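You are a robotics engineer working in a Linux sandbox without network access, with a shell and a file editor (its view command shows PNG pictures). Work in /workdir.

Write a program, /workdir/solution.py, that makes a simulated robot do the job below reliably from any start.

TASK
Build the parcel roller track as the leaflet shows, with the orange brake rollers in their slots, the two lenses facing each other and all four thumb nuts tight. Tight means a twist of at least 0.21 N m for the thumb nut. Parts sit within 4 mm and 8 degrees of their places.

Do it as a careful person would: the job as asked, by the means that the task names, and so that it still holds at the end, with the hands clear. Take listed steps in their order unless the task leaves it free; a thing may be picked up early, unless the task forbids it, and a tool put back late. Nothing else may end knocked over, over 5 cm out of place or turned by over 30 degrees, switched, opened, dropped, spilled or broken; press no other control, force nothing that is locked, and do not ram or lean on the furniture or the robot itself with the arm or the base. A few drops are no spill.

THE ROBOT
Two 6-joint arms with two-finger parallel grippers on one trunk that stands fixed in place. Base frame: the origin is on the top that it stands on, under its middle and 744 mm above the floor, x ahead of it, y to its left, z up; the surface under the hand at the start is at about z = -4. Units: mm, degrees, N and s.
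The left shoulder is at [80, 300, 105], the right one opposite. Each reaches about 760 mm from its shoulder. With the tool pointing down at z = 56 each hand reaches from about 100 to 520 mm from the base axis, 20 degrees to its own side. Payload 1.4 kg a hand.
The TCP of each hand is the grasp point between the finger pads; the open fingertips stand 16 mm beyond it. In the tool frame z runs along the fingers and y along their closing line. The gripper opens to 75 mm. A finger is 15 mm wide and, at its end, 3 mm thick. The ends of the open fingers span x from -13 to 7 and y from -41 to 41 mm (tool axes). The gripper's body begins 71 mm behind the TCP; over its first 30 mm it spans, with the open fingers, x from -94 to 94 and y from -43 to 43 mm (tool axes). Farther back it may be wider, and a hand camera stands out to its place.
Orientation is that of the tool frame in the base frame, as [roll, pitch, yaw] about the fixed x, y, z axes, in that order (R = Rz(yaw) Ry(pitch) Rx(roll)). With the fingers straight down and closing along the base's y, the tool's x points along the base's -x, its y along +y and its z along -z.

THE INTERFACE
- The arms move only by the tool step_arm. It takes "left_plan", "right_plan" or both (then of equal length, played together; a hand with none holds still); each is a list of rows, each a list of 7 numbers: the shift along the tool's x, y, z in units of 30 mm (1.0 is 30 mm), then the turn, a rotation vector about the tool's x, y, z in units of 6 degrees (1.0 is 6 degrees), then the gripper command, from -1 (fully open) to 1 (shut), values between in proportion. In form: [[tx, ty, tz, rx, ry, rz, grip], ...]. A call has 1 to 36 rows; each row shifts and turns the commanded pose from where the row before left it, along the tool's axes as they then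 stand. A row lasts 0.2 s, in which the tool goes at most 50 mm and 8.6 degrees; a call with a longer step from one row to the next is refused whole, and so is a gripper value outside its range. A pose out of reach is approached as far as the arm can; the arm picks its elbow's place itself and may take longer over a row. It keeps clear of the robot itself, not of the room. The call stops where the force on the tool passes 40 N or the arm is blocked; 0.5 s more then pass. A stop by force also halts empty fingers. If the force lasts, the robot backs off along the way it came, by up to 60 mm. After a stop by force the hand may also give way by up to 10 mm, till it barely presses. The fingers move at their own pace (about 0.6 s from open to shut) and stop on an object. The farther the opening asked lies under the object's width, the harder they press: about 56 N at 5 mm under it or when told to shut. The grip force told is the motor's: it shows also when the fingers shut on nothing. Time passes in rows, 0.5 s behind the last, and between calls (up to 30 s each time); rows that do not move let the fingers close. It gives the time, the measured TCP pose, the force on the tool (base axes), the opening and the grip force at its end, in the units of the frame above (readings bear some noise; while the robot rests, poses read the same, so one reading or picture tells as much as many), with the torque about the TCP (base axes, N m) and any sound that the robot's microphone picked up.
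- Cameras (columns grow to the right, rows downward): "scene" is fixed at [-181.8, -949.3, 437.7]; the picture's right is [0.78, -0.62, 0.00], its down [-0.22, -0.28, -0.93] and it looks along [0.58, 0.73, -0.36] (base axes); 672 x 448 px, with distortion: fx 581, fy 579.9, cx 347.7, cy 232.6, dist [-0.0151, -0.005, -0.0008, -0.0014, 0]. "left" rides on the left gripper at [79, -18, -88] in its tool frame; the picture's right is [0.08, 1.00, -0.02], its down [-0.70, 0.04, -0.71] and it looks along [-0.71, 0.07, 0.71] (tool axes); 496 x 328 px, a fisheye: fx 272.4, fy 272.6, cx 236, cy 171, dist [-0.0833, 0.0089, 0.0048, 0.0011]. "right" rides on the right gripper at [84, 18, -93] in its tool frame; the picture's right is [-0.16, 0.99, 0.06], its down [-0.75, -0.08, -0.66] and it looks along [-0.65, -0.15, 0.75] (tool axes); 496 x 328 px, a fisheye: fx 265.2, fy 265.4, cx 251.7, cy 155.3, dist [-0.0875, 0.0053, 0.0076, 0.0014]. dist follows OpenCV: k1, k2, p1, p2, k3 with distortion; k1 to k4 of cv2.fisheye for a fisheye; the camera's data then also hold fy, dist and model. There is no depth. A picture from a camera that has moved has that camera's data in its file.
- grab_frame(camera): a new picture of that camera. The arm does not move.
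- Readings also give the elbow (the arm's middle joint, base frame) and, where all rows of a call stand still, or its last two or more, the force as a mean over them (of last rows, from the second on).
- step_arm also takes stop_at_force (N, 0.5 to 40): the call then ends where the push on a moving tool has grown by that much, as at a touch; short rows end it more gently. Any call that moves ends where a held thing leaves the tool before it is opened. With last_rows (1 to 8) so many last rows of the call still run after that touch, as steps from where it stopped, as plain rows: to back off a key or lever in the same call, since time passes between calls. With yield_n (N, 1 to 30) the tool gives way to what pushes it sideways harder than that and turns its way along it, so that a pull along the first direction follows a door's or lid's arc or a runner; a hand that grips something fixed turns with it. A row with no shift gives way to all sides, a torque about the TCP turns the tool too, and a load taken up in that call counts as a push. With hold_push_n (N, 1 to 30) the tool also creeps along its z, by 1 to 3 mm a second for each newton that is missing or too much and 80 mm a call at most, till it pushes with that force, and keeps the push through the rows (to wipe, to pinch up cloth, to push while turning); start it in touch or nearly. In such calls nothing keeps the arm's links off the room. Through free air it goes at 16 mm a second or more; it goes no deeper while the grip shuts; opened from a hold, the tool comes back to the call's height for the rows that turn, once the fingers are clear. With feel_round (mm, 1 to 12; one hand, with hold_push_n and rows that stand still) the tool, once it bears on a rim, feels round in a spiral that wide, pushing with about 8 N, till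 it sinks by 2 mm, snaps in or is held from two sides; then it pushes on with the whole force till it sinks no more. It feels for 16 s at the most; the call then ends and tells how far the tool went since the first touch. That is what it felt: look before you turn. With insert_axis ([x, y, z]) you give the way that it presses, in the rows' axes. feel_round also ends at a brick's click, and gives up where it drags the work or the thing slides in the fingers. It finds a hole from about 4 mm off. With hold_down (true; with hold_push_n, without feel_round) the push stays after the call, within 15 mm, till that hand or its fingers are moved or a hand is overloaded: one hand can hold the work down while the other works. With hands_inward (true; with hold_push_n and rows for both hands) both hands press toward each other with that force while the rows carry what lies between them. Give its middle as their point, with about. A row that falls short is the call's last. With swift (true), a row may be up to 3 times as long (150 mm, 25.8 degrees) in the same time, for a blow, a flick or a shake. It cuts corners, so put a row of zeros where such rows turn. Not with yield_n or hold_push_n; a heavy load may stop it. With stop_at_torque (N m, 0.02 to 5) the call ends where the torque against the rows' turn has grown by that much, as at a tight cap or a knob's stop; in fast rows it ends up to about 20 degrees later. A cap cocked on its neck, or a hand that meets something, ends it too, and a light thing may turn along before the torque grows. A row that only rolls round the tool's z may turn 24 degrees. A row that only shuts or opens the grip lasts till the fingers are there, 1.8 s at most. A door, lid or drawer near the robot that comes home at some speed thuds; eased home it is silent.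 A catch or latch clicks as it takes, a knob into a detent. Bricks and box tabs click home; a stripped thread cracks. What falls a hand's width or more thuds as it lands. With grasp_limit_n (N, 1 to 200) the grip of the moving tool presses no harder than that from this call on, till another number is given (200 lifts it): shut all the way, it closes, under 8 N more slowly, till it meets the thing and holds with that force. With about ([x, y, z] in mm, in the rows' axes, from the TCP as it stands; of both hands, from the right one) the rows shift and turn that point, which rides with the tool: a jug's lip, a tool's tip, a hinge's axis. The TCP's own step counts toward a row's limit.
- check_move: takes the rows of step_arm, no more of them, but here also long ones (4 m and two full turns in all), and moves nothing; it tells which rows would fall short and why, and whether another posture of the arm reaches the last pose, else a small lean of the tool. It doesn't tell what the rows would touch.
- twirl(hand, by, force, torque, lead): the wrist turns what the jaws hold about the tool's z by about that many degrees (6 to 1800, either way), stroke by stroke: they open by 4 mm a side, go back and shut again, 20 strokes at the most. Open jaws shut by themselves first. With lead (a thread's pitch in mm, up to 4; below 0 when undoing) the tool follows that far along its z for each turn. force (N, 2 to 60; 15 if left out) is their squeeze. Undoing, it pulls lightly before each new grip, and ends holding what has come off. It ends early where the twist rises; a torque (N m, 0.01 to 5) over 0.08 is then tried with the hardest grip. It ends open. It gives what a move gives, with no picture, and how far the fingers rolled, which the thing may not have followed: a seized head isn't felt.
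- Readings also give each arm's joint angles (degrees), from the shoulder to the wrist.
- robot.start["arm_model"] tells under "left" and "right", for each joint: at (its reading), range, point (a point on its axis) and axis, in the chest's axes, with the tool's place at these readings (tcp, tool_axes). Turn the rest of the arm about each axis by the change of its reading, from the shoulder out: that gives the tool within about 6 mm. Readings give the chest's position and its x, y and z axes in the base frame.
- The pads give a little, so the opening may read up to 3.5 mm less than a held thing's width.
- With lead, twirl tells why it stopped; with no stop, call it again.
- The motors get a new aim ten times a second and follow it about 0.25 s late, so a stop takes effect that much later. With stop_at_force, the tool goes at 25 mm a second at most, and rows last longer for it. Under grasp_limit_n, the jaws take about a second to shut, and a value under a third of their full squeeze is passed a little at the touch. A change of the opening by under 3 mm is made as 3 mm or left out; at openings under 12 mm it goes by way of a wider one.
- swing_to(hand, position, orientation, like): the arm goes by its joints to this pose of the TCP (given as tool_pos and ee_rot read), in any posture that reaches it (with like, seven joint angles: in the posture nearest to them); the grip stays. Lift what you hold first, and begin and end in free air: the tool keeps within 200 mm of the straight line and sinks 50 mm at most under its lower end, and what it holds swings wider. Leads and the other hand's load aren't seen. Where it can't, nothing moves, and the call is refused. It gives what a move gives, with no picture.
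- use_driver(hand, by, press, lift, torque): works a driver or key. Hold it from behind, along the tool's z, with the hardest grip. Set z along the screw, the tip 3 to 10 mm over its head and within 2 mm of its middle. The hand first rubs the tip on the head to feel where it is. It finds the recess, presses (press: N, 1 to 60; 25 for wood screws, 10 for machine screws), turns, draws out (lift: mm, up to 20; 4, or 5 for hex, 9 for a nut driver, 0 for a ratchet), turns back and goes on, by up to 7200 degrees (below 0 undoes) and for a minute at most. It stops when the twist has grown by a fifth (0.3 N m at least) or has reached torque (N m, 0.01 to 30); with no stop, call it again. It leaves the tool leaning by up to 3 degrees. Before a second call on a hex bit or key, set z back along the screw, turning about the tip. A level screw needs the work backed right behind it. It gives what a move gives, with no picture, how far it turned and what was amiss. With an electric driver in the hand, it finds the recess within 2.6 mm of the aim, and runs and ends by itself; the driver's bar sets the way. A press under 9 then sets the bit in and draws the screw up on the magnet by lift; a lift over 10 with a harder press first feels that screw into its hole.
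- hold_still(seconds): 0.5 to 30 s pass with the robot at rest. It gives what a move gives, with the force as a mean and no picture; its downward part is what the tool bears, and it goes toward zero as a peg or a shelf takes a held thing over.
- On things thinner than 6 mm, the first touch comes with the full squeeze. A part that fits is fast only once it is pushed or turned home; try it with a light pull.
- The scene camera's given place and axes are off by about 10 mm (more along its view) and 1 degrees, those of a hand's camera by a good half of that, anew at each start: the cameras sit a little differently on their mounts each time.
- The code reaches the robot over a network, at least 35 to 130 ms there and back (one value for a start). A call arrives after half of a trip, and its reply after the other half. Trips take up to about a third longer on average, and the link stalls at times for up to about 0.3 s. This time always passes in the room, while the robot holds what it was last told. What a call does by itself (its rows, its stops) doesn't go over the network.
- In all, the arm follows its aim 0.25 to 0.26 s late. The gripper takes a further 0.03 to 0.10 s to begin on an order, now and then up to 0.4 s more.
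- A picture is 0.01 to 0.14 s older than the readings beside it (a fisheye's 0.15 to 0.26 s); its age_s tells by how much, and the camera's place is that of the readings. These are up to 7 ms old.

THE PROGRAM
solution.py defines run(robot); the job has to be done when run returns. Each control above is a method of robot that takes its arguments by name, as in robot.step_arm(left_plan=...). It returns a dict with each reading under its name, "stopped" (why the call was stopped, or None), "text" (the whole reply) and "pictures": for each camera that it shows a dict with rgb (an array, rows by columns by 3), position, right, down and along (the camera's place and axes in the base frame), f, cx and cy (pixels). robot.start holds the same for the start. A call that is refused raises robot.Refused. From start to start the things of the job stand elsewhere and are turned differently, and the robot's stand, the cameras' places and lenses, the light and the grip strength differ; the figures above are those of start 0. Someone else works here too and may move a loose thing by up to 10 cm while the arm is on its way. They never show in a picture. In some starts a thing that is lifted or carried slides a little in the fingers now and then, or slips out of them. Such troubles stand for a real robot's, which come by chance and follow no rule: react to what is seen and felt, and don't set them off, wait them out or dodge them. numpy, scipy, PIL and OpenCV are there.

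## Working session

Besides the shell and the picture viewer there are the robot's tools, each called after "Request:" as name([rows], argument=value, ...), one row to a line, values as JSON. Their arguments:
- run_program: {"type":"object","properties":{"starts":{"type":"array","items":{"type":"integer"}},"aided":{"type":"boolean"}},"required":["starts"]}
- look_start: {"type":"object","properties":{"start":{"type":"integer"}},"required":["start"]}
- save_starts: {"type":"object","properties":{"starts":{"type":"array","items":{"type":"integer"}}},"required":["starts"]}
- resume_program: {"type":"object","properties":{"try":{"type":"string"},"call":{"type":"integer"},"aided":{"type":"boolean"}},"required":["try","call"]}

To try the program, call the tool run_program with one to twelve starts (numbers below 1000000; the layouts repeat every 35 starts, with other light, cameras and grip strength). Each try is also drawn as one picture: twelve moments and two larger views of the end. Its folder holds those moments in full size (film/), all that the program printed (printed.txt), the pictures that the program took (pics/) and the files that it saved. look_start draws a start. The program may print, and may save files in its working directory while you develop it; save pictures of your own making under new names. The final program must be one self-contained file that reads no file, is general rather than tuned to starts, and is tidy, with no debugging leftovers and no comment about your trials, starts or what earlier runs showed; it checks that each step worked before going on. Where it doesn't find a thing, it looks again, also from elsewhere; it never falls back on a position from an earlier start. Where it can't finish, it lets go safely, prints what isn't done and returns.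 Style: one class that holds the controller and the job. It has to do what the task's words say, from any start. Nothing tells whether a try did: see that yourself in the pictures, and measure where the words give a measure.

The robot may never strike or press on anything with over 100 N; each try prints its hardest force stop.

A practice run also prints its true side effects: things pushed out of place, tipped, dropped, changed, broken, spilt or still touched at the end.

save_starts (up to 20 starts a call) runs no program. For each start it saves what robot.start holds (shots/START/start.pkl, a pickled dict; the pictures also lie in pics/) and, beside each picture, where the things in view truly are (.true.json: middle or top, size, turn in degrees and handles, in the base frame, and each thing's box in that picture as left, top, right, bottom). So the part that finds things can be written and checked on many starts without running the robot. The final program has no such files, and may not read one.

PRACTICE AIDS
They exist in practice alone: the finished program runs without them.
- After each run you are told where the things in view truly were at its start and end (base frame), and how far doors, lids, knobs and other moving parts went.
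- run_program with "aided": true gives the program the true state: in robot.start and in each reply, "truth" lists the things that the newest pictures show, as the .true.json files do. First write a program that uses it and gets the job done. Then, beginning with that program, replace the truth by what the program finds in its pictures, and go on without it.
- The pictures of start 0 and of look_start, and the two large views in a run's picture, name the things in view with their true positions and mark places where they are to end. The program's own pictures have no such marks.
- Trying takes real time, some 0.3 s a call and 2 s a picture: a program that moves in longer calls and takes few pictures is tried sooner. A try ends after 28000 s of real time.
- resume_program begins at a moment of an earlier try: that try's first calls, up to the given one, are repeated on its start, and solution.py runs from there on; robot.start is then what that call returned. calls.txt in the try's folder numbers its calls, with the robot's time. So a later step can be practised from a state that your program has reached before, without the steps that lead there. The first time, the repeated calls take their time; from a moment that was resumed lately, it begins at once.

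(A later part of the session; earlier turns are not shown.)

```bash
cd /workdir; cat src/30_motion.py src/50_plan.py
```

```text
    # ---- Moving

    @staticmethod
    def tool_reading(reply, hand):
        return pose(reply[hand + "_tool_pos"], Rotation.from_euler("xyz", reply[hand + "_ee_rot"], degrees=True).as_matrix())

    def read(self, hand, tool):
        arm, joints = self.arm[hand], self.joints_for(hand, tool)
        moved = joints - arm.joints
        moved *= np.abs(moved) > 0.06
        arm.joints, arm.sag = joints, SAG * self.torques(hand, joints, WEIGHTS)
        arm.play = np.clip(arm.play + moved / PLAY, -1, 1)
        keep = np.exp(-np.abs(moved).max() / 25 - np.minimum(np.abs(moved) / 2, 0.15))
        self.loosen(arm.slack, SLACK * np.sqrt(1 - keep ** 2), keep)
        arm.fingers.mesh = finger_mesh(round(arm.width))

    def order(self, control, **arguments):
        reply = self.reply = getattr(self.robot, control)(**arguments)
        for hand, arm in self.arm.items():
            arm.width = reply[hand + "_width"]
            self.read(hand, self.tool_reading(reply, hand))
        return reply

    def anchor(self, hand, aim):
        """Sets the commanded pose outright, since it creeps over many rows and is lost at a stop."""
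        self.arm[hand].aim = aim
        with suppress(self.robot.Refused):
            self.order("swing_to", hand=hand, position=aim[:3, 3].tolist(),
                       orientation=Rotation.from_matrix(aim[:3, :3]).as_euler("xyz", degrees=True).tolist())

    def send(self, hand, commands, **options):
        """Commands joint angles one after the other. Tells whether the robot went through them all."""
        arm, rows = self.arm[hand], []
        for goal in self.links(hand, commands)[-1]:
            step = inverse(arm.aim) @ goal
            for left in range(int(max(np.linalg.norm(step[:3, 3]) / 49, np.linalg.norm(rotvec(step[:3, :3])) / 8.4)) + 1, 0, -1):
                step = inverse(arm.aim) @ goal
                step = np.append(step[:3, 3], rotvec(step[:3, :3])) / left
                arm.aim = arm.aim @ nudge(step)
                rows.append([*(step / np.repeat([30, 6], 3)).tolist(), arm.grip])
        for first in range(0, len(rows), 36):
            reply = self.order("step_arm", **{hand + "_plan": rows[first:first + 36]}, **options)
            if reply["stopped"] or "out of reach" in reply["text"]:
                self.anchor(hand, self.tool_reading(reply, hand))
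                return False
        return True

    def follow(self, hand, postures, rest=2, free=True, push=0.0, **options):
        """Goes through true joint angles. While a joint moves, its command runs ahead by what its friction takes.

        In free air it learns that friction. With a push (N) it bears down so hard on the way.
        """
        arm, last, commands = self.arm[hand], self.posture(hand), []
        before, shift = arm.joints, arm.joints - PLAY * arm.play + arm.sag - last
        load = [(6, FITS[arm.held.kind].weight * self.size ** 3, arm.held.local[:3, 3])] if arm.held else []
        way, travel = np.zeros(6), np.zeros(6)
        for joints in postures:
            moving = np.abs(joints - last) > 0.03
            way, travel = np.where(moving, np.sign(joints - last), way), travel + moving * np.abs(joints - last)
            last = np.where(moving, joints, last)
            own, borne = self.torques(hand, last, WEIGHTS), self.torques(hand, last, load)
            neutral = np.where(way, last + shift - SAG * own + PLAY * way, before) - GIVE * borne - 0.03 * own
            lead = way * (FRICTION + DRAG * np.abs(own + borne)) + (way < 0) * arm.trim[0] + (way > 0) * arm.trim[1]
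            commands.append(neutral + lead + GIVE * self.torques(hand, last, [(6, push, (0, 0, 10))]))
        went = self.send(hand, np.array(commands + commands[-1:] * rest + [neutral]), **options)
        arm.play = np.where(travel > 1.5, way, arm.play)
        if went and free:
            trust = np.where(np.abs(arm.joints - before) < 0.06, 0.8, 0.3) * [way < 0, way > 0]
            arm.trim = np.clip(arm.trim + trust * (last - self.posture(hand)), -0.9, 0.9)
        self.note("follow", hand=hand, way=way, travel=travel, lead=commands[-1] - arm.joints, q=arm.joints, err=postures[-1] - self.posture(hand), held=arm.held and arm.held.kind, free=free)  # DEV
        if arm.held and arm.width < FITS[arm.held.kind].width * self.size * 0.75 - 3.5:
            self.lose(arm.held)
        return went

    def miss(self, hand, goal, point):
        """How far a point of the tool has to shift, and the tool to turn, to reach a pose."""
        tool = self.tool(hand)
        return np.append(apply(goal, point) - apply(tool, point), rotvec(goal[:3, :3] @ tool[:3, :3].T))

    def steer(self, hand, goal, point, weights, free=True):
        """A small step toward a pose by as few joints as pays, since each joint that moves adds its jerk, more so in touch."""
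        tool, slopes = self.tool_frame(hand)
        slopes = weights[:, None] * (adjoint(pose(-apply(tool, point))) @ slopes[:, self.arm[hand].slack])
        miss, jerks, options = weights * self.miss(hand, goal, point), slopes * JERK * (1 if free else 1.8), []
        for used in np.array(list(product((0, 1), repeat=6)))[1:]:
            step = np.linalg.lstsq(slopes * used, miss, rcond=1e-3)[0]
            options.append((np.square(miss - slopes @ step).sum() + np.square(jerks * used).sum(), step))
        step = min(options, key=lambda option: option[0])[1]
        shares = np.linspace(0, 1, min(int(2.5 * np.abs(step[:5]).max()), 10) + 3)[1:] ** 0.75
        return self.follow(hand, self.posture(hand) + np.outer(shares, step), free=free)

    def line(self, start, goal, step):
        shift, turn = goal[:3, 3] - start[:3, 3], rotvec(goal[:3, :3] @ start[:3, :3].T)
        count = int(max(np.linalg.norm(shift), 3 * np.linalg.norm(turn)) / step) + 2
        return np.array([pose(start[:3, 3] + share * shift, rot(share * turn) @ start[:3, :3])
                         for share in np.linspace(0, 1, count + 1)[1:]])

    def glide(self, hand, goal, step=8.0, **manner):
        """Moves the tool along a straight line, as far as the arm reaches."""
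        postures = self.posture_for(hand, self.eased(hand, self.line(self.tool(hand), goal, step)))
        postures = postures[np.cumsum(np.isnan(postures[:, 0])) == 0]
        return len(postures) > 0 and self.follow(hand, postures, **manner)

    # ---- Keeping clear

    @staticmethod
    def camera_points(mount):
        """Points round a hand's camera and along its stalk, in the tool's frame."""
        housing = apply(mount, box((-13, 13), (-13, 13), (-27, 0)))
        return np.vstack([housing, np.linspace(housing.mean(0), (-13, 0, -122), 5)])

    def hand_points(self, hand, opening=None):
        """Points all over the hand in the tool's frame: as it is, with what it holds, or empty and opened as given."""
        arm = self.arm[hand]
        sections = finger_sections(arm.width if opening is None else opening)
        points = [lattice(*zip(*spans), 45) for spans in HULL[6]]
        points.append(self.camera_points(arm.camera.local @ nudge(self.mean[arm.camera.delta])))
        sections = np.concatenate([sections, np.linspace(sections[:, :, 2], sections[:, :, 3], 5, axis=2)[:, :, 1:-1]], 2)
        points.append(np.linspace(sections[:, :-1], sections[:, 1:], 2, endpoint=False).reshape(-1, 3))
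        if arm.held is not None and opening is None:
            shape = arm.held.mesh
            points.append(apply(inverse(self.tool(hand)) @ self.where(arm.held), self.size * lattice(shape.low, shape.high, 36)))
        return np.vstack(points)

    def clearance(self, hand, postures, points=None, skip=(), resting=None, floor=True, limit=40.0):
        """How far the arm and its load stay from everything, for many postures. A resting arm is given a wide berth."""
        arm, points = self.arm[hand], self.hand_points(hand) if points is None else points
        frames = self.stand(hand) @ np.array(self.links(hand, postures))
        own = distance_to(arm.hull[1].mesh, apply(np.linalg.inv(frames[1]) @ frames[6], points)).min(1)
        points = np.hstack([apply(frames[6], points)]
                           + [apply(frames[link], lattice(*zip(*HULL[link][0]), 75)) for link in (2, 3)])
        gaps = np.minimum(points[..., 2] - (self.bench if floor else -np.inf), limit)
        for thing, frame in self.scenery(resting):
            if thing.parent == hand and thing is not arm.hull[-1] or thing in skip:
                continue
            shape, scale, berth = thing.mesh, self.scale_of(thing), 18 if resting and thing.parent == resting else 0
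            bounds = apply(frame, box(*zip(shape.low * scale - berth, shape.high * scale + berth)))
            near = ((points > bounds.min(0) - limit) & (points < bounds.max(0) + limit)).all(2)
            if near.any():
                gaps[near] = np.minimum(gaps[near], scale * distance_to(shape, apply(inverse(frame), points[near]) / scale) - berth)
                if thing.kind in UPRIGHTS:  # slim enough to slip between the hand's points
                    top = scale * lattice((*shape.low[:2], shape.high[2] - 10), shape.high, 12)
                    own = np.minimum(own, distance_to(arm.hull[6].mesh, apply(np.linalg.inv(frames[6]) @ frame, top)).min(1))
        return np.minimum(gaps.min(1), own)

    def route(self, hand, goal, berth=28):
        """A clear way to a posture: the direct one if it will do, else one that arches over or round."""
        start = self.posture(hand)
        share = np.linspace(0, 1, int(np.abs(goal - start).max() / 7) + 12)[:, None]
        ends = self.clearance(hand, np.array([start, goal]))
        limit = min(self.leeway(hand, start), self.leeway(hand, goal), 0) - 0.01
        for spread in (0, 0.25, 0.5, 0.8, 1.1, 1.5, 1.5, 2, 2, 2.5):
            detours = spread * self.random.normal([0, -12, -12, 0, 0, 0], [8, 10, 12, 12, 8, 10], (10 if spread else 1, 1, 6))
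            paths = start + (goal - start) * share ** 2 * (3 - 2 * share) + detours * np.sin(np.pi * share)
            paths = paths[self.leeway(hand, paths).min(1) >= limit]
            if not len(paths):
                continue
            flat = paths.reshape(-1, 6)
            places = self.links(hand, flat)[-1][:, :3, 3].reshape(len(paths), -1, 3)
            needs = [end - 1 + 0.2 * np.linalg.norm(places - places[:, [k]], axis=2) for k, end in zip((0, -1), ends)]
            clear = (self.clearance(hand, flat).reshape(len(paths), -1) >= np.minimum(np.minimum(*needs), berth)).all(1)
            if clear.any():
                return min(paths[clear], key=lambda path: np.abs(np.diff(path, axis=0)).sum())
        return None

    def travel(self, hand, goal, path=None):
        """Takes the arm to a posture through free air, gathering and losing speed gently."""
        for berth in (28, 25, 22, 19, 16, 13):
            path = self.route(hand, goal, berth) if path is None else path
        if path is None:
            raise Trouble(f"no clear way for the {hand} arm")
        tools = self.links(hand, path)[-1]
        shifts = np.linalg.norm(np.diff(tools[:, :3, 3], axis=0), axis=1)
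        turns = np.linalg.norm(rotvec(tools[1:, :3, :3] @ tools[:-1, :3, :3].transpose(0, 2, 1)), axis=1)
        rows = np.append(0, np.cumsum(np.maximum(shifts / 45, turns / 8) + 1e-6))
        marks = rows[-1] * (1 - np.cos(np.linspace(0, np.pi, int(1.6 * rows[-1]) + 4)[1:])) / 2
        if not self.follow(hand, np.column_stack([np.interp(marks, rows, joint) for joint in path.T]), rest=1):
            raise Trouble(f"the {hand} arm was stopped on its way")
        self.anchor(hand, self.arm[hand].aim)

    def viewpoint(self, hand, target, distance, elevation, bearings):
        """A clear posture for seeing a point about as far off and as steeply as asked, and toward one of some bearings, if any."""
        count, mount = 4000, inverse(self.tool(hand)) @ self.where(self.arm[hand].camera)
        draws = self.random.normal(size=(count, 5)) * 1.3
        azimuths, rolls = self.random.uniform(-180, 180, (2, count))
        sights = Rotation.from_euler("zyz", np.column_stack([rolls, 90 + elevation + 14 * draws[:, 0], azimuths]), degrees=True)
        aside = Rotation.from_euler("xy", draws[:, 1:3] * (3, 8) - (15, 0), degrees=True)
        cameras = np.tile(np.eye(4), (count, 1, 1))
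        cameras[:, :3, :3] = (sights * aside).as_matrix()
        cameras[:, :3, 3] = target - sights.apply((0, 0, 1)) * distance * np.exp(0.2 * draws[:, [3]])
        postures = self.posture_for(hand, cameras @ inverse(mount))
        costs = np.square(draws[:, :4]).sum(1) + np.abs(postures - self.posture(hand)).max(1) / 40
        if len(bearings):
            costs += (np.abs(wrap(azimuths[:, None] - bearings)).min(1) / 25) ** 2
        best = np.argsort(costs)[:min(250, np.isfinite(costs).sum())]
        others = [(thing, frame) for thing, frame in self.scenery() if thing.parent != hand]
        for number in best[self.clearance(hand, postures[best]) >= 35] if len(best) else []:
            back = inverse(cameras[number])
            sight = apply(back, target)
            if self.cast([(thing, back @ frame) for thing, frame in others], unit(sight)[None]).depth[0] > np.linalg.norm(sight) - 45:
                return postures[number]
        return None

    # ---- Choosing grips

    def grips(self, kind):
        """Ways to hold a part, as tool poses in its frame, and how awkward each is."""
        fit, grips, costs = FITS[kind], [], []
        for side, shift, tilt in product(fit.sides, fit.shifts, TILTS):
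            pads = pose(turn=rot([0, 0, side])) @ pose(self.size * np.array([shift, 0, fit.height]), rot([0, 180 + tilt, 0]))
            grips.append(pads @ pose([0, 0, fit.depth - FINGER[0][0]]))
            costs.append((tilt / 22) ** 2 + abs(shift) / 9)
        return np.array(grips), np.array(costs)

    def variants(self, kind, taking=False):
        """Turns that leave a part the same, and their costs. When it is taken, the closing fingers may also square it a little."""
        fit, turns, costs = FITS[kind], [], []
        axis = np.array([kind in (*BEAMS, "nut"), 0, 1.5 * (kind in BLOCKS)])
        skews = (0, -7, 7, -14, 14) if taking and axis.any() else [0]
        middle = pose([0, 0, fit.height * self.size])
        for yaw, spin, skew in product(fit.yaws, fit.spins, skews):
            turns.append(middle @ pose(turn=rot([0, 0, yaw]) @ rot(skew * axis + [spin, 0, 0])) @ inverse(middle))
            costs.append((spin / 10) ** 2 + (skew / 6) ** 2)
        return np.array(turns), np.array(costs)

    def room(self, hand, part, tools, opening):
        """The gap that an open hand has at tool poses and on the way up from them."""
        points, lifts = self.hand_points(hand, opening), np.array([pose([0, 0, lift]) for lift in (0, 20)])
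        postures = self.posture_for(hand, self.eased(hand, lifts[:, None] @ tools)).reshape(-1, 6)
        gaps = self.clearance(hand, postures, points, [part], OTHER[hand], floor=False, limit=12).reshape(2, -1).min(0)
        heights = apply(tools, points)[..., 2] - self.bench - np.interp(points[:, 2], (-60, 16), (5, 0.5))
        return np.where(heights.min(1) > 0, gaps, -1)

    def guard_gap(self, hand, postures, opening):
        """How far the robot itself takes an open hand to be from the zones round its foot."""
        arm = self.arm[hand]
        points = apply(self.links(hand, postures - self.mean[arm.offsets])[-1], self.hand_points(hand, opening)) - arm.foot
        return np.min([np.linalg.norm(points - np.clip(points, *core), axis=2) - radius for *core, radius in GUARD], (0, 2))

    def effort(self, hand, part, tools, rise, spare):
        """How near the arm comes to its limits and to other things at tool poses and above them; infinite where it can't.

        Poses like those at which a hand has snagged cost more.
        """
        postures, opening = self.posture_for(hand, tools), FITS[part.kind].width * self.size + spare
        leeway, raised = self.leeway(hand, postures), self.eased(hand, pose([0, 0, rise]) @ tools)
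        leans = np.degrees(np.linalg.norm(raised[..., 2] - tools[..., 2], axis=-1))
        costs, able = np.full(leeway.shape, np.inf), (leeway > 1.5) & (self.leeway(hand, self.posture_for(hand, raised)) > 1)
        if able.any():
            gaps = self.room(hand, part, tools[able], opening)
            costs[able] = 9 * np.exp(-leeway[able] / 4) + (leans[able] / 2) ** 2 + np.where(gaps > 0, 7 * np.exp(-gaps / 4), np.inf)
            costs[able] += 22 * np.exp(-self.guard_gap(hand, postures[able], opening) / 7)
        for snag in self.snags:
            costs += 8 * np.exp(-np.square((tools - snag) / [0.5, 0.5, 0.5, 30]).sum((-2, -1)))
        return costs

    def ways(self, part, frame, rise=25.0, spare=8.0, taking=False):
        """For each hand and grip, the least cost of holding a part at a pose, and the variant of the pose that has it."""
        turns, extra = self.variants(part.kind, taking)
        tools = frame @ turns[:, None] @ self.grips(part.kind)[0]
        costs = np.array([self.effort(hand, part, tools, rise, spare) for hand in HANDS]) + extra[:, None]
        return Record(costs=costs.min(1), turns=turns[costs.argmin(1)])

    def ways_off(self, part):
        return self.ways(part, self.where(part), taking=True)

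    def ways_in(self, part, seat):
        return self.ways(part, self.seat_pose(seat), FITS[part.kind].entry * self.size + 10, 3)

    def ways_from(self, hand):
        """The ways in which the other hand can take a part out of this one, each with the posture to offer it in."""
        arm, part, taker = self.arm[hand], self.arm[hand].held, OTHER[hand]
        turns, grips = self.variants(part.kind)[0], self.grips(part.kind)[0]
        hold, points = inverse(self.tool(hand)) @ self.where(part), self.hand_points(taker, 2 * FITS[part.kind].width)
        offers = self.random.uniform(*0.85 * LIMITS, (60000, 6))
        tools = self.stand(hand) @ self.links(hand, offers)[-1]
        fit = np.flatnonzero((np.clip(tools[:, :3, 3], *MEETING) == tools[:, :3, 3]).all(1))
        fit = fit[self.clearance(hand, offers[fit], resting=taker) > 35]
        offers, tools = offers[fit], tools[fit]
        ways = Record(costs=np.full((2, len(grips)), np.inf), turns=np.zeros((2, len(grips), 4, 4)), postures={})
        for turn, (number, grip) in product(turns, enumerate(grips)):
            reach, choice = hold @ turn @ grip, (HANDS.index(taker), number)
            gap = min(distance_to(body.mesh, apply(reach, points)).min() for body in (arm.fingers, arm.hull[6], arm.hull[7]))
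            postures = self.posture_for(taker, np.array([tools @ reach @ pose([0, 0, -70]), tools @ reach]))
            leeway = self.leeway(taker, postures).min(0)
            costs = 9 * np.exp(-leeway / 6) + 2 * (tools @ reach - tools)[:, 2, 2] ** 2 + 30 * np.exp(-gap / 15)
            best = np.argsort(costs)[:min(20, np.sum((leeway > 4) & (gap > 20)))]
            if len(best) and len(best := best[self.clearance(taker, postures[0, best], points, [part], hand) > 35]):
                if costs[best[0]] < ways.costs[choice]:
                    ways.costs[choice], ways.turns[choice], ways.postures[choice] = costs[best[0]], turn, offers[best[0]]
                    self.gaps = getattr(self, "gaps", {}) | {choice: (gap, leeway[best[0]], len(fit))}  # DEV
        return ways

    def transfer(self, part, seat, take, put):
        """The best hand and grip for both taking a part and putting it down."""
        grips, awkward = self.grips(part.kind)
        costs = take.costs + put.costs + awkward
        best = np.unravel_index(costs.argmin(), costs.shape)
        return Record(part=part, seat=seat, cost=costs[best], hand=HANDS[best[0]], grip=grips[best[1]], choice=best,
                      take=take.turns[best], put=put.turns[best], aside=np.eye(4), misses=[], watchers=[HANDS[best[0]]])

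    def spots(self, part):
        """Bare places on the bench, among the kit's own, where a part can be set down."""
        others = [(thing, frame) for thing, frame in self.scenery() if thing is not part]
        points = self.size * lattice(part.mesh.low, part.mesh.high, 20)
        for _ in range(3000):
            place = self.random.dirichlet(np.full(len(self.extent), 0.2)) @ self.extent
            yaw = yaw_of(self.where(self.base)) + self.random.normal(0, 8 if part.kind in BEAMS else 90)
            spot = Record(parent=None, local=pose([*place, -part.mesh.low[2] * self.size], rot([0, 0, yaw])))
            there = apply(self.seat_pose(spot), points)
            if place[0] > 110 and all(distance_to(thing.mesh, apply(inverse(frame), there) / self.scale_of(thing)).min() > 25
                                      for thing, frame in others):
                yield spot

    def relay(self, part, take, put, limit):
        """The move to the best place for setting a part down and taking it anew; None if all cost more than a limit."""
        best = None
        for number, spot in enumerate(islice(self.spots(part), 60)):
            there = self.ways(part, self.seat_pose(spot))
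            move = self.transfer(part, spot, take, there)
            cost = move.cost + self.transfer(part, None, there, put).cost
            if cost < limit:
                limit, best = cost, move
                best.total = cost  # DEV
            if best and number > 20:
                break
        return best

    def next_move(self, parts, takes, seats):
        """Shares out parts among their seats, given the ways to take them. Returns the easiest move, which may end at a relay place."""
        puts = [self.ways_in(parts[0], seat) for seat in seats]
        moves = [[self.transfer(part, seat, take, put) for seat, put in zip(seats, puts)] for part, take in zip(parts, takes)]
        costs = np.minimum([[move.cost for move in row] for row in moves], 30)
        row, column = min(zip(*linear_sum_assignment(costs ** 2)), key=lambda pair: costs[pair])
        move = moves[row][column]
        if move.cost > 16 and np.isfinite(takes[row].costs).any():
            move = self.relay(move.part, takes[row], puts[column], move.cost - 6) or move
        return move

    def loose(self, kind):
        return [part for part in self.parts if part.kind in (kind, FALLEN.get(kind)) and part.parent is None]

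    def seats(self, brake_slots):
        """Where the parts go, in the base plate's frame at size 1 and in the leaflet's order."""
        k = KIT
        rollers = [("brake" if slot in brake_slots else "roller",
                    pose([(slot - 3.5) * k.pitch, 0, k.axis], rot([0, 0, 90]))) for slot in range(8)]
        steps = [[("rail", pose([0, y, k.plate])) for y in (k.stud_y, -k.stud_y)],
                 [seat for seat in rollers if seat[0] == "roller"], [seat for seat in rollers if seat[0] == "brake"],
                 [("bar", pose([0, y, k.plate + 34])) for y in (k.stud_y, -k.stud_y)],
                 [("nut", pose([x, y, k.thread])) for x in (-k.stud_x, k.stud_x) for y in (k.stud_y, -k.stud_y)],
                 [("reflector", pose([k.post_x, k.post_y, k.post_top - FITS["reflector"].entry], rot([0, 0, -90]))),
                  ("sensor", pose([k.post_x, -k.post_y, k.post_top - FITS["sensor"].entry], rot([0, 0, 90]))),
                  ("stop", pose([k.pocket_x, 0, k.plate], rot([0, 0, 90])))]]
        return [[Record(kind=kind, parent=self.base, local=local, part=None, done=False) for kind, local in step] for step in steps]

    def seat_pose(self, seat):
        if seat.parent is None:
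            return pose([0, 0, self.bench]) @ seat.local
        return self.where(seat.parent) @ pose(self.size * seat.local[:3, 3], seat.local[:3, :3])
```

```bash
cd /workdir; cat src/40_survey.py
```

```text
    # ---- Finding things

    @contextmanager
    def recalled(self, shot):
        """Thinks the arms back to where they stood for a picture."""
        now = self.stance()
        self.take_stance(shot.stance)
        yield
        self.take_stance(now)

    def stance(self):
        return [(arm.joints, arm.sag, arm.play, arm.fingers.mesh) for arm in self.arm.values()]

    def take_stance(self, stance):
        for arm, state in zip(self.arm.values(), stance):
            arm.joints, arm.sag, arm.play, arm.fingers.mesh = state
            self.loosen(arm.slack, SLACK, keep=0.0)

    def prepare(self, shots):
        """Notes where the pictures were taken from and which of their pixels the robot and the leaflets leave free."""
        for shot in shots:
            with self.recalled(shot):
                shot.camera = self.where(self.arm[shot.hand].camera)
                blinds = [(thing, frame) for thing, frame in self.stage(shot) if thing.kind == "arm"]
            pixels = np.moveaxis(np.indices(shot.shape)[::-1, 2::4, 2::4], 0, -1)
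            hidden = self.cast(blinds, self.rays(shot.lens, pixels).reshape(-1, 3)).thing.reshape(pixels.shape[:2]) >= 0
            hidden = cv2.dilate(hidden.astype(np.float32), np.ones((3, 3)))
            shot.layers["free"] = shot.layers["valid"] * (cv2.resize(hidden, shot.shape[::-1]) < 0.5)

    def gather(self, shots, layer, *grids):
        """A layer of the pictures at a grid of points over the bench: the least of several grids, near views counting most."""
        total, weights = 0.0, 0.02
        for shot in shots:
            seen = [cv2.transform(grid, (inverse(shot.camera) @ pose([0, 0, self.bench]))[:3]) for grid in grids]
            pixels = [self.project(shot.lens, points) for points in seen]
            free, value = (np.min([self.sample(shot, name, at) for at in pixels], 0) for name in ("free", layer))
            weight = free * (400 ** 2 / np.maximum(np.square(seen[0]).sum(-1), 250 ** 2)) ** 3
            total, weights = total + weight * value, weights + weight
        return (total / weights).astype(np.float32)

    @staticmethod
    def grid(area, level=0.0):
        xs, ys = (np.arange(low, high + CELL / 2, CELL) for low, high in area)
        return np.dstack(np.broadcast_arrays(xs[:, None], ys, level))

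    def candidates(self, shots, kind, area, count):
        """The places where a part's cross section best fits the bench as seen from above, each as (fit, pose)."""
        sign, shape = SIGNS[kind], self.meshes[kind]
        seen = self.gather(shots, sign.layer, *(self.grid(area, level * self.size) for level in sign.levels))
        reach = CELL * int((sign.reach * self.size + 16) / CELL)
        window = self.grid([(-reach, reach)] * 2) / self.size + (0, 0, sign.levels[-1] - sign.lift)
        section = cv2.GaussianBlur((distance_to(shape, window) < 0).astype(np.float32), (0, 0), 0.7)
        best, yaws = np.zeros((2, *seen.shape))
        for yaw in np.arange(0, sign.period, 360 / sign.reach):
            inside = cv2.warpAffine(section, cv2.getRotationMatrix2D([reach / CELL] * 2, yaw, 1), section.shape)
            near = cv2.dilate(inside, cv2.getStructuringElement(cv2.MORPH_ELLIPSE, (9, 9)))
            near /= near.sum()
            inside -= (inside * near).sum()
            spread = cv2.filter2D(seen ** 2, -1, near) - cv2.filter2D(seen, -1, near) ** 2
            fit = cv2.filter2D(seen, -1, inside * near) / np.sqrt((spread + sign.faint ** 2) * (inside ** 2 * near).sum())
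            best, yaws = np.maximum(best, fit), np.where(fit > best, yaw, yaws)
        places, found = self.grid(area, sign.lift * self.size), []
        if kind == "stop" and not self.steps:  # at first it stands in a wooden rack
            best *= np.minimum(0.35 + 3 * cv2.blur(self.gather(shots, ("orange", "tint"), places), (17, 17)), 1)
        if self.base:
            best *= np.interp(np.linalg.norm(places - self.where(self.base)[:3, 3], axis=2) - KIT.spread, (0, 160), (1, 0))
        for part in self.parts:
            if part.parent is None:
                best[self.covers(part.mesh, self.where(part), self.size, places, 4)] = 0
        for _ in range(count):
            cell = np.unravel_index(best.argmax(), best.shape)
            found.append((best[cell], pose(places[cell], rot([0, 0, yaws[cell]]))))
            best[self.covers(shape, found[-1][1], self.size * np.array([1.8, 1]), places, 16)] = 0
        return found

    @staticmethod
    def covers(shape, frame, scale, points, margin):
        """Which points lie over or under a shape's bounding box."""
        local = apply(inverse(frame), points)[..., :2]
        return ((local > shape.low[:2] * scale - margin) & (local < shape.high[:2] * scale + margin)).all(-1)

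    def review(self, shots, thing, most=4):
        """Fits a thing to the stored pictures that show it best. Returns the mean share of its outline that was found."""
        points = apply(self.where(thing), self.scale_of(thing) * lattice(thing.mesh.low, thing.mesh.high, 60))

        def worth(shot):
            seen = apply(inverse(shot.camera), points)
            return (self.sample(shot, "free", self.project(shot.lens, seen)[None]) / np.linalg.norm(seen, axis=1)).sum()

        shares = []
        for shot in sorted(shots, key=worth, reverse=True)[:most]:
            with self.recalled(shot):
                shares.append(self.match(shot, thing))
        shares = [share for share in shares if share is not None]
        return sum(shares) / (len(shares) + 0.2)

    def find_base(self, shots):
        """Finds the base plate by its arrow, then the kit's size and both arms' calibration from its outline."""
        self.prepare(shots)
        for shot in shots:
            shot.fit, shot.arrow = self.candidates([shot], "base", MIDDLE, 1)[0]
        best = [max((shot for shot in shots if shot.hand == hand), key=lambda shot: shot.fit) for hand in HANDS]
        if min(shot.fit for shot in best) < 0.55:
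            raise Trouble("the base plate isn't seen")
        self.base = self.new_thing("base", None, best[0].arrow, [50, 50, 0, 0, 0, 10])
        self.parts.append(self.base)
        for shot in shots:
            if shot in best or shot.fit > 0.8:
                with self.recalled(shot):
                    for end in ([-70, 0, KIT.plate], [70, 0, KIT.plate]):
                        self.sight(shot, self.base, end, apply(inverse(shot.camera) @ pose([0, 0, self.bench]) @ shot.arrow, end))
        start, trials = (self.mean, self.cov), []
        for size in (0.93, 0.965, 1.0, 1.035, 1.07):
            self.mean, self.cov = start
            self.observe(np.eye(1, len(self.mean)), [size - self.size], [0.012])
            share = sum(self.review([shot for shot in shots if shot.hand == hand], self.base) for hand in HANDS)
            trials.append((share, self.mean, self.cov))
        self.say("sizes", np.array([(trial[0], trial[1][0]) for trial in trials]).ravel())  # DEV
        _, self.mean, self.cov = max(trials, key=lambda trial: trial[0])

    def sight(self, shot, thing, point, ray):
        """Notes that a point of a thing lies on a ray of the camera."""
        seen = apply(inverse(self.where(self.arm[shot.hand].camera)) @ self.where(thing), point)
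        across = np.linalg.svd([ray])[2][1:]
        self.observe(across @ adjoint(pose(-seen))[:3] @ self.seen_slopes(shot, thing)[:6], -across @ seen, [4, 4])

    def new_part(self, kind, local):
        return self.new_thing(kind, None, local, self.lying(kind))

    def lying(self, kind, spread=5.0):
        """The doubt in the pose of a part that lies on the bench or in its rack."""
        turn = min(np.degrees(spread / self.meshes[kind].high[0]), SIGNS[kind].period / 8)
        return [spread, spread, 0.1 * spread * (SIGNS[kind].lift > 0), 0, 0, turn]

    def find(self, shots, kinds, area, count, least=0.07):
        """Adds the parts of some kinds that the pictures show in an area, up to a given number, and returns them.

        Once the work has begun, a part may have left its rack for the bare bench. A fallen beam may face either way.
        """
        self.prepare(shots)
        known, trials, found = (self.mean, self.cov, self.parts), [], []

        def trial(kind, fit, local):
            self.parts = self.parts + [self.new_part(kind, local)]
            share = self.review(shots, self.parts[-1])
            self.mean, self.cov, self.parts = known
            return Record(score=fit * share ** 2, kind=kind, local=local)

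        for kind in kinds:
            drops = {0, (SIGNS[kind].lift + self.meshes[kind].low[2]) * self.size * bool(self.steps and kind in RACKS)}
            lies = [pose([0, 0, -drop], rot([0, 0, yaw])) for drop in drops for yaw in {0, 180 * (kind in FALLEN.values())}]
            trials += [max((trial(kind, fit, local @ lie) for lie in lies), key=attrgetter("score"))
                       for fit, local in self.candidates(shots, kind, area, count + 10) if fit > 0.25]
        self.trials = trials  # DEV
        self.say("find", [(best.kind, round(float(best.score), 2)) for best in sorted(trials, key=attrgetter("score"))[::-1][:count + 1]])  # DEV
        for best in sorted(trials, key=attrgetter("score"), reverse=True)[:count]:
            if best.score > least:
                found.append(self.new_part(best.kind, best.local))
                self.parts.append(found[-1])
                self.review(shots, found[-1], most=7)
        return found

    def find_leaflet(self, shots, near):
        """Finds a leaning sheet by its light rim, near a pose. Returns its pose scaled by its width, or None."""
        run, ones = np.linspace(0.04, 0.96, 12), np.ones(12)
        rim = np.column_stack([np.zeros(48), np.r_[run, run, ones, 0 * ones] - 0.5, np.r_[0 * ones, ones, run, run] * LEAFLET.height])
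        outward = np.repeat([[0, 0, -1], [0, 0, 1], [0, 1, 0], [0, -1, 0]], 12, 0)

        def sheet(x, y, yaw, width):
            return pose([x, y, 2], width * rot([0, 0, yaw]) @ rot([0, LEAFLET.lean, 0]))

        guess, spread = [*near[:2, 3], yaw_of(near), 415], np.array([40, 55, 4, 15])
        for gap in np.geomspace(0.04, 0.005, 10):
            trials = guess + spread * self.random.normal(size=(500, 4))
            sheets = np.array([sheet(*trial) for trial in trials])
            inner, outer = (self.gather(shots, "bright", apply(sheets, rim + side * gap * outward)) for side in (-1, 1))
            contrasts = np.clip(inner - outer, -0.3, 0.5).mean(1)
            best = trials[np.argsort(-contrasts)[:30]]
            guess, spread = best.mean(0), 1.2 * best.std(0)
        self.say("leaflet", guess, contrasts.max())  # DEV
        if contrasts.max() < 0.08:
            return None
        corners = apply(sheet(*guess), box([0], (-0.5, 0.5), (0, LEAFLET.height)))
        self.furnish(np.vstack([corners, corners * (1, 1, 0)]))
        return sheet(*guess)

    def furnish(self, corners, tone="arm"):
        self.furniture.append(Record(kind=tone, parent=None, mesh=mesh([(tone, corners)])))

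    def find_leaflets(self, shots):
        """Maps the robot's mast, the leaflet beyond the base plate and any that stands next to it. Returns the first."""
        self.furniture = []
        self.furnish(np.vstack([can(60, (0, 120), sides=8), box((-250, -30), (-30, 30), [500])]))
        self.prepare(shots)
        sheet = self.find_leaflet(shots, self.where(self.base) @ pose([0, 260, 0], rot([0, 0, 90])))
        if sheet is None:
            raise Trouble("the leaflet isn't seen")
        self.find_leaflet(shots, pose(-800 * unit(sheet[:3, 1])) @ sheet)
        return sheet

    def find_racks(self, shots, sheet):
        """Maps the racks under the kit's parts. Wood beyond the kit is the end of a rack of other work, with tall parts in it."""
        self.prepare(shots)
        places, along = self.grid(BENCH, 15.0), pose(self.where(self.base)[:3, 3] * (1, 1, 0), rot([0, 0, yaw_of(sheet)]))
        wood = cv2.blur(self.gather(shots, "orange", places), (3, 3)) > 0.09
        wood &= np.linalg.norm(places - along[:3, 3], axis=2) > KIT.spread
        for part in self.parts:
            frame = self.where(part)
            if part.kind not in (*BEAMS, "nut"):
                wood[self.covers(part.mesh, frame, self.size, places, 35)] = False
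            if part.kind in RACKS:
                (x, y, z), frame[2, 3] = RACKS[part.kind], 0
                self.furnish(apply(frame, self.size * box((-x, x), (-y, y), (0, z))), "wood")
        count, labels = cv2.connectedComponents(wood.astype(np.uint8))
        for label in range(1, count):
            patch = apply(inverse(along), places[labels == label])
            if len(patch) * CELL ** 2 > 300:
                end = box(*zip(patch.min(0) - (22, 0, 15), patch.max(0) + (22, 0, 120)))
                self.furnish(apply(along, np.vstack([end, end + (0, np.sign(end[0, 1]) * 250, 0)])), "wood")

    def read_leaflet(self, shots, sheet):
        """The slots that the leaflet's view from above gives to the brake rollers, counted along the arrow."""
        xs = np.arange(-200, 201, 2.0)
        strip = apply(sheet, LEAFLET.plan + LEAFLET.scale * np.dstack(np.broadcast_arrays(0, -xs, np.arange(-40, 41, 10)[:, None])))
        blue, orange = (self.gather(shots, layer, strip).mean(0) for layer in ("blue", "orange"))
        blue, orange = blue / max(blue.max(), 0.1), orange / max(orange.max(), 0.1)
        slots = (np.arange(8) - 3.5) * KIT.pitch + np.arange(-30, 31, 2)[:, None]
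        slots = slots[np.interp(slots[..., None] + np.arange(-12, 13, 4), xs, blue + orange).sum((1, 2)).argmax()]
        brakes = np.flatnonzero(np.interp(slots, xs, orange - blue) > 0)
        self.say("slots", slots[0], np.interp(slots, xs, orange - blue))  # DEV
        if len(brakes) != SIGNS["brake"].count:
            raise Trouble("the leaflet can't be read")
        return brakes

    def sweep(self):
        """Pictures of the whole bench from high above."""
        shots = []
        for hand in HANDS:
            self.rest(hand)
        for hand, side in SIDE.items():
            self.set_grip(hand, 2, wait=False)
            for posture in SWEEP * (side, 1, 1, 1, side, side):
                self.travel(hand, posture)
                shots.append(shot := self.snap(hand))
                shot.layers = {name: layer.astype(np.float16) for name, layer in shot.layers.items()}
            self.rest(hand)
        return shots

    def view(self, hands, target, distance, elevation, bearings=(), focus=None):
        """Looks at a point with the first of some hands that can. Returns the picture, or None."""
        for hand in hands:
            posture = self.viewpoint(hand, target, distance, elevation, bearings)
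            if posture is not None and (path := self.route(hand, posture)) is not None:
                self.travel(hand, posture, path)
                return self.look(hand, focus)
        return None

    @staticmethod
    def nearer(point):
        return HANDS if point[1] > 0 else HANDS[::-1]

    def calibrate(self):
        """Looks at the base plate from near by, with the wrists bent many ways."""
        self.cov *= 4
        for hand, side in SIDE.items():
            for x, distance, elevation, azimuth in CLOSE_VIEWS:
                self.view([hand], apply(self.where(self.base), [x * side, 0, 20]), distance, elevation, [azimuth * side])
                self.say("calibrate", hand, self.base.share, self.mean[:2] * (100, 1), np.sqrt(np.diag(self.cov)[:2]) * (100, 1))  # DEV
            self.rest(hand)

    def survey(self):
        """Finds the parts and what stands round them, and reads the leaflet."""
        shots = self.sweep()
        self.find_base(shots)
        brake_slots = self.read_leaflet(shots, sheet := self.find_leaflets(shots))
        for kind, sign in SIGNS.items():
            if kind != "base" and sign.count:
                self.find(shots, [kind], BENCH, sign.count)
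        self.find_racks(shots, sheet)
        self.calibrate()
        self.find_racks(shots, self.find_leaflets(shots))
        self.extent = np.array([self.where(part)[:2, 3] for part in self.parts] + [arm.foot[:2] for arm in self.arm.values()])
        self.steps = self.seats(brake_slots)

    def follow_base(self, hand):
        """Judges by the hand's last picture whether the base plate has been moved, and if so, finds it again from above."""

        def share():
            seen = [part for part in self.parts if self.base in (part, part.parent) and part.share is not None]
            return (sum(part.share * part.points for part in seen) + 20) / (sum(part.points for part in seen) + 40)

        self.note("assembly", share=share())  # DEV
        if share() > 0.3:
            return
        self.say("BASE LOST", share())  # DEV
        before = self.where(self.base)
        for bearing in (0, -60, 60, 0):
            if shot := self.view([OTHER[hand]], before[:3, 3], 380, 60, [bearing]):
                self.rematch(shot, self.base, (0, 4, 10) + (20, 35, 50) * 5)
                self.look(shot.hand)
                self.say("refound", share(), self.moved(self.base, before))  # DEV
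                if share() > 0.45:
                    break
        if share() < 0.45 or self.moved(self.base, before) > 4:
            raise Trouble("the base plate has been moved")

    def moved(self, part, before):
        """How far either end of a part lies from where it did at an earlier pose."""
        return np.linalg.norm(apply(self.where(part) - before, self.ends(part)), axis=1).max()

    def lose(self, part, why="isn't where it should be"):
        """Forgets where a part was thought to be."""
        self.last_seen[part.kind.removeprefix("fallen ")] = self.where(part)[:3, 3]
        self.parts.remove(part)
        if part.parent in HANDS:
            self.arm[part.parent].held = None
        for seat in sum(self.steps, []):
            if seat.part is part:
                seat.part, seat.done = None, False
        raise Trouble(f"the {part.kind} {why}")

    def search_for(self, kind, count):
        """Looks for missing parts: round the place where one was last seen, else all over the bench.

        A fallen rail is told by its outline, a fallen bar only by its width between the fingers.
        """
        kinds = [kind, FALLEN[kind]] if kind == "rail" else [kind]
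        if kind in self.last_seen:
            x, y, _ = place = self.last_seen.pop(kind) * (1, 1, 0)
            self.rest(self.nearer(place)[1])
            shots = [self.view(self.nearer(place), place, 330, 70, [azimuth]) for azimuth in (-70, 0, 70)]
            area = [(middle - 330, middle + 330) for middle in (x, y)]
            if any(shots) and self.find([shot for shot in shots if shot], kinds, area, count, least=0.2):
                return
        self.find(self.sweep(), kinds, BENCH, count)

    def face_lens(self, block):
        """Looks round the sensor or the reflector till its lens's side is known, and turns its model that way."""
        for distance in (170, 170, 170, 230, 230, 230, 200, 200):
            second, best = np.argsort(block.sides)[-2:]
            if min(block.sides[best], 3) - block.sides[second] > 1.5 and block.sides[best] > -0.4:
                local = block.local @ nudge(self.mean[block.delta]) @ pose(turn=rot([0, 0, 90 * best]))
                self.attach(block, block.parent, local, self.lying(block.kind, 1.0))
                block.sides = np.roll(block.sides, -best)
                return
            frame, side = self.where(block), np.argmax(block.sides + self.random.normal(0, 0.3, 4))
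            middle = apply(frame, [0, 0, KIT.lens_z])
            self.view(self.nearer(middle), middle, distance, 40, [yaw_of(frame) + 90 * side + 180], block)
            self.say("lens", side, block.share, block.sides)  # DEV
```

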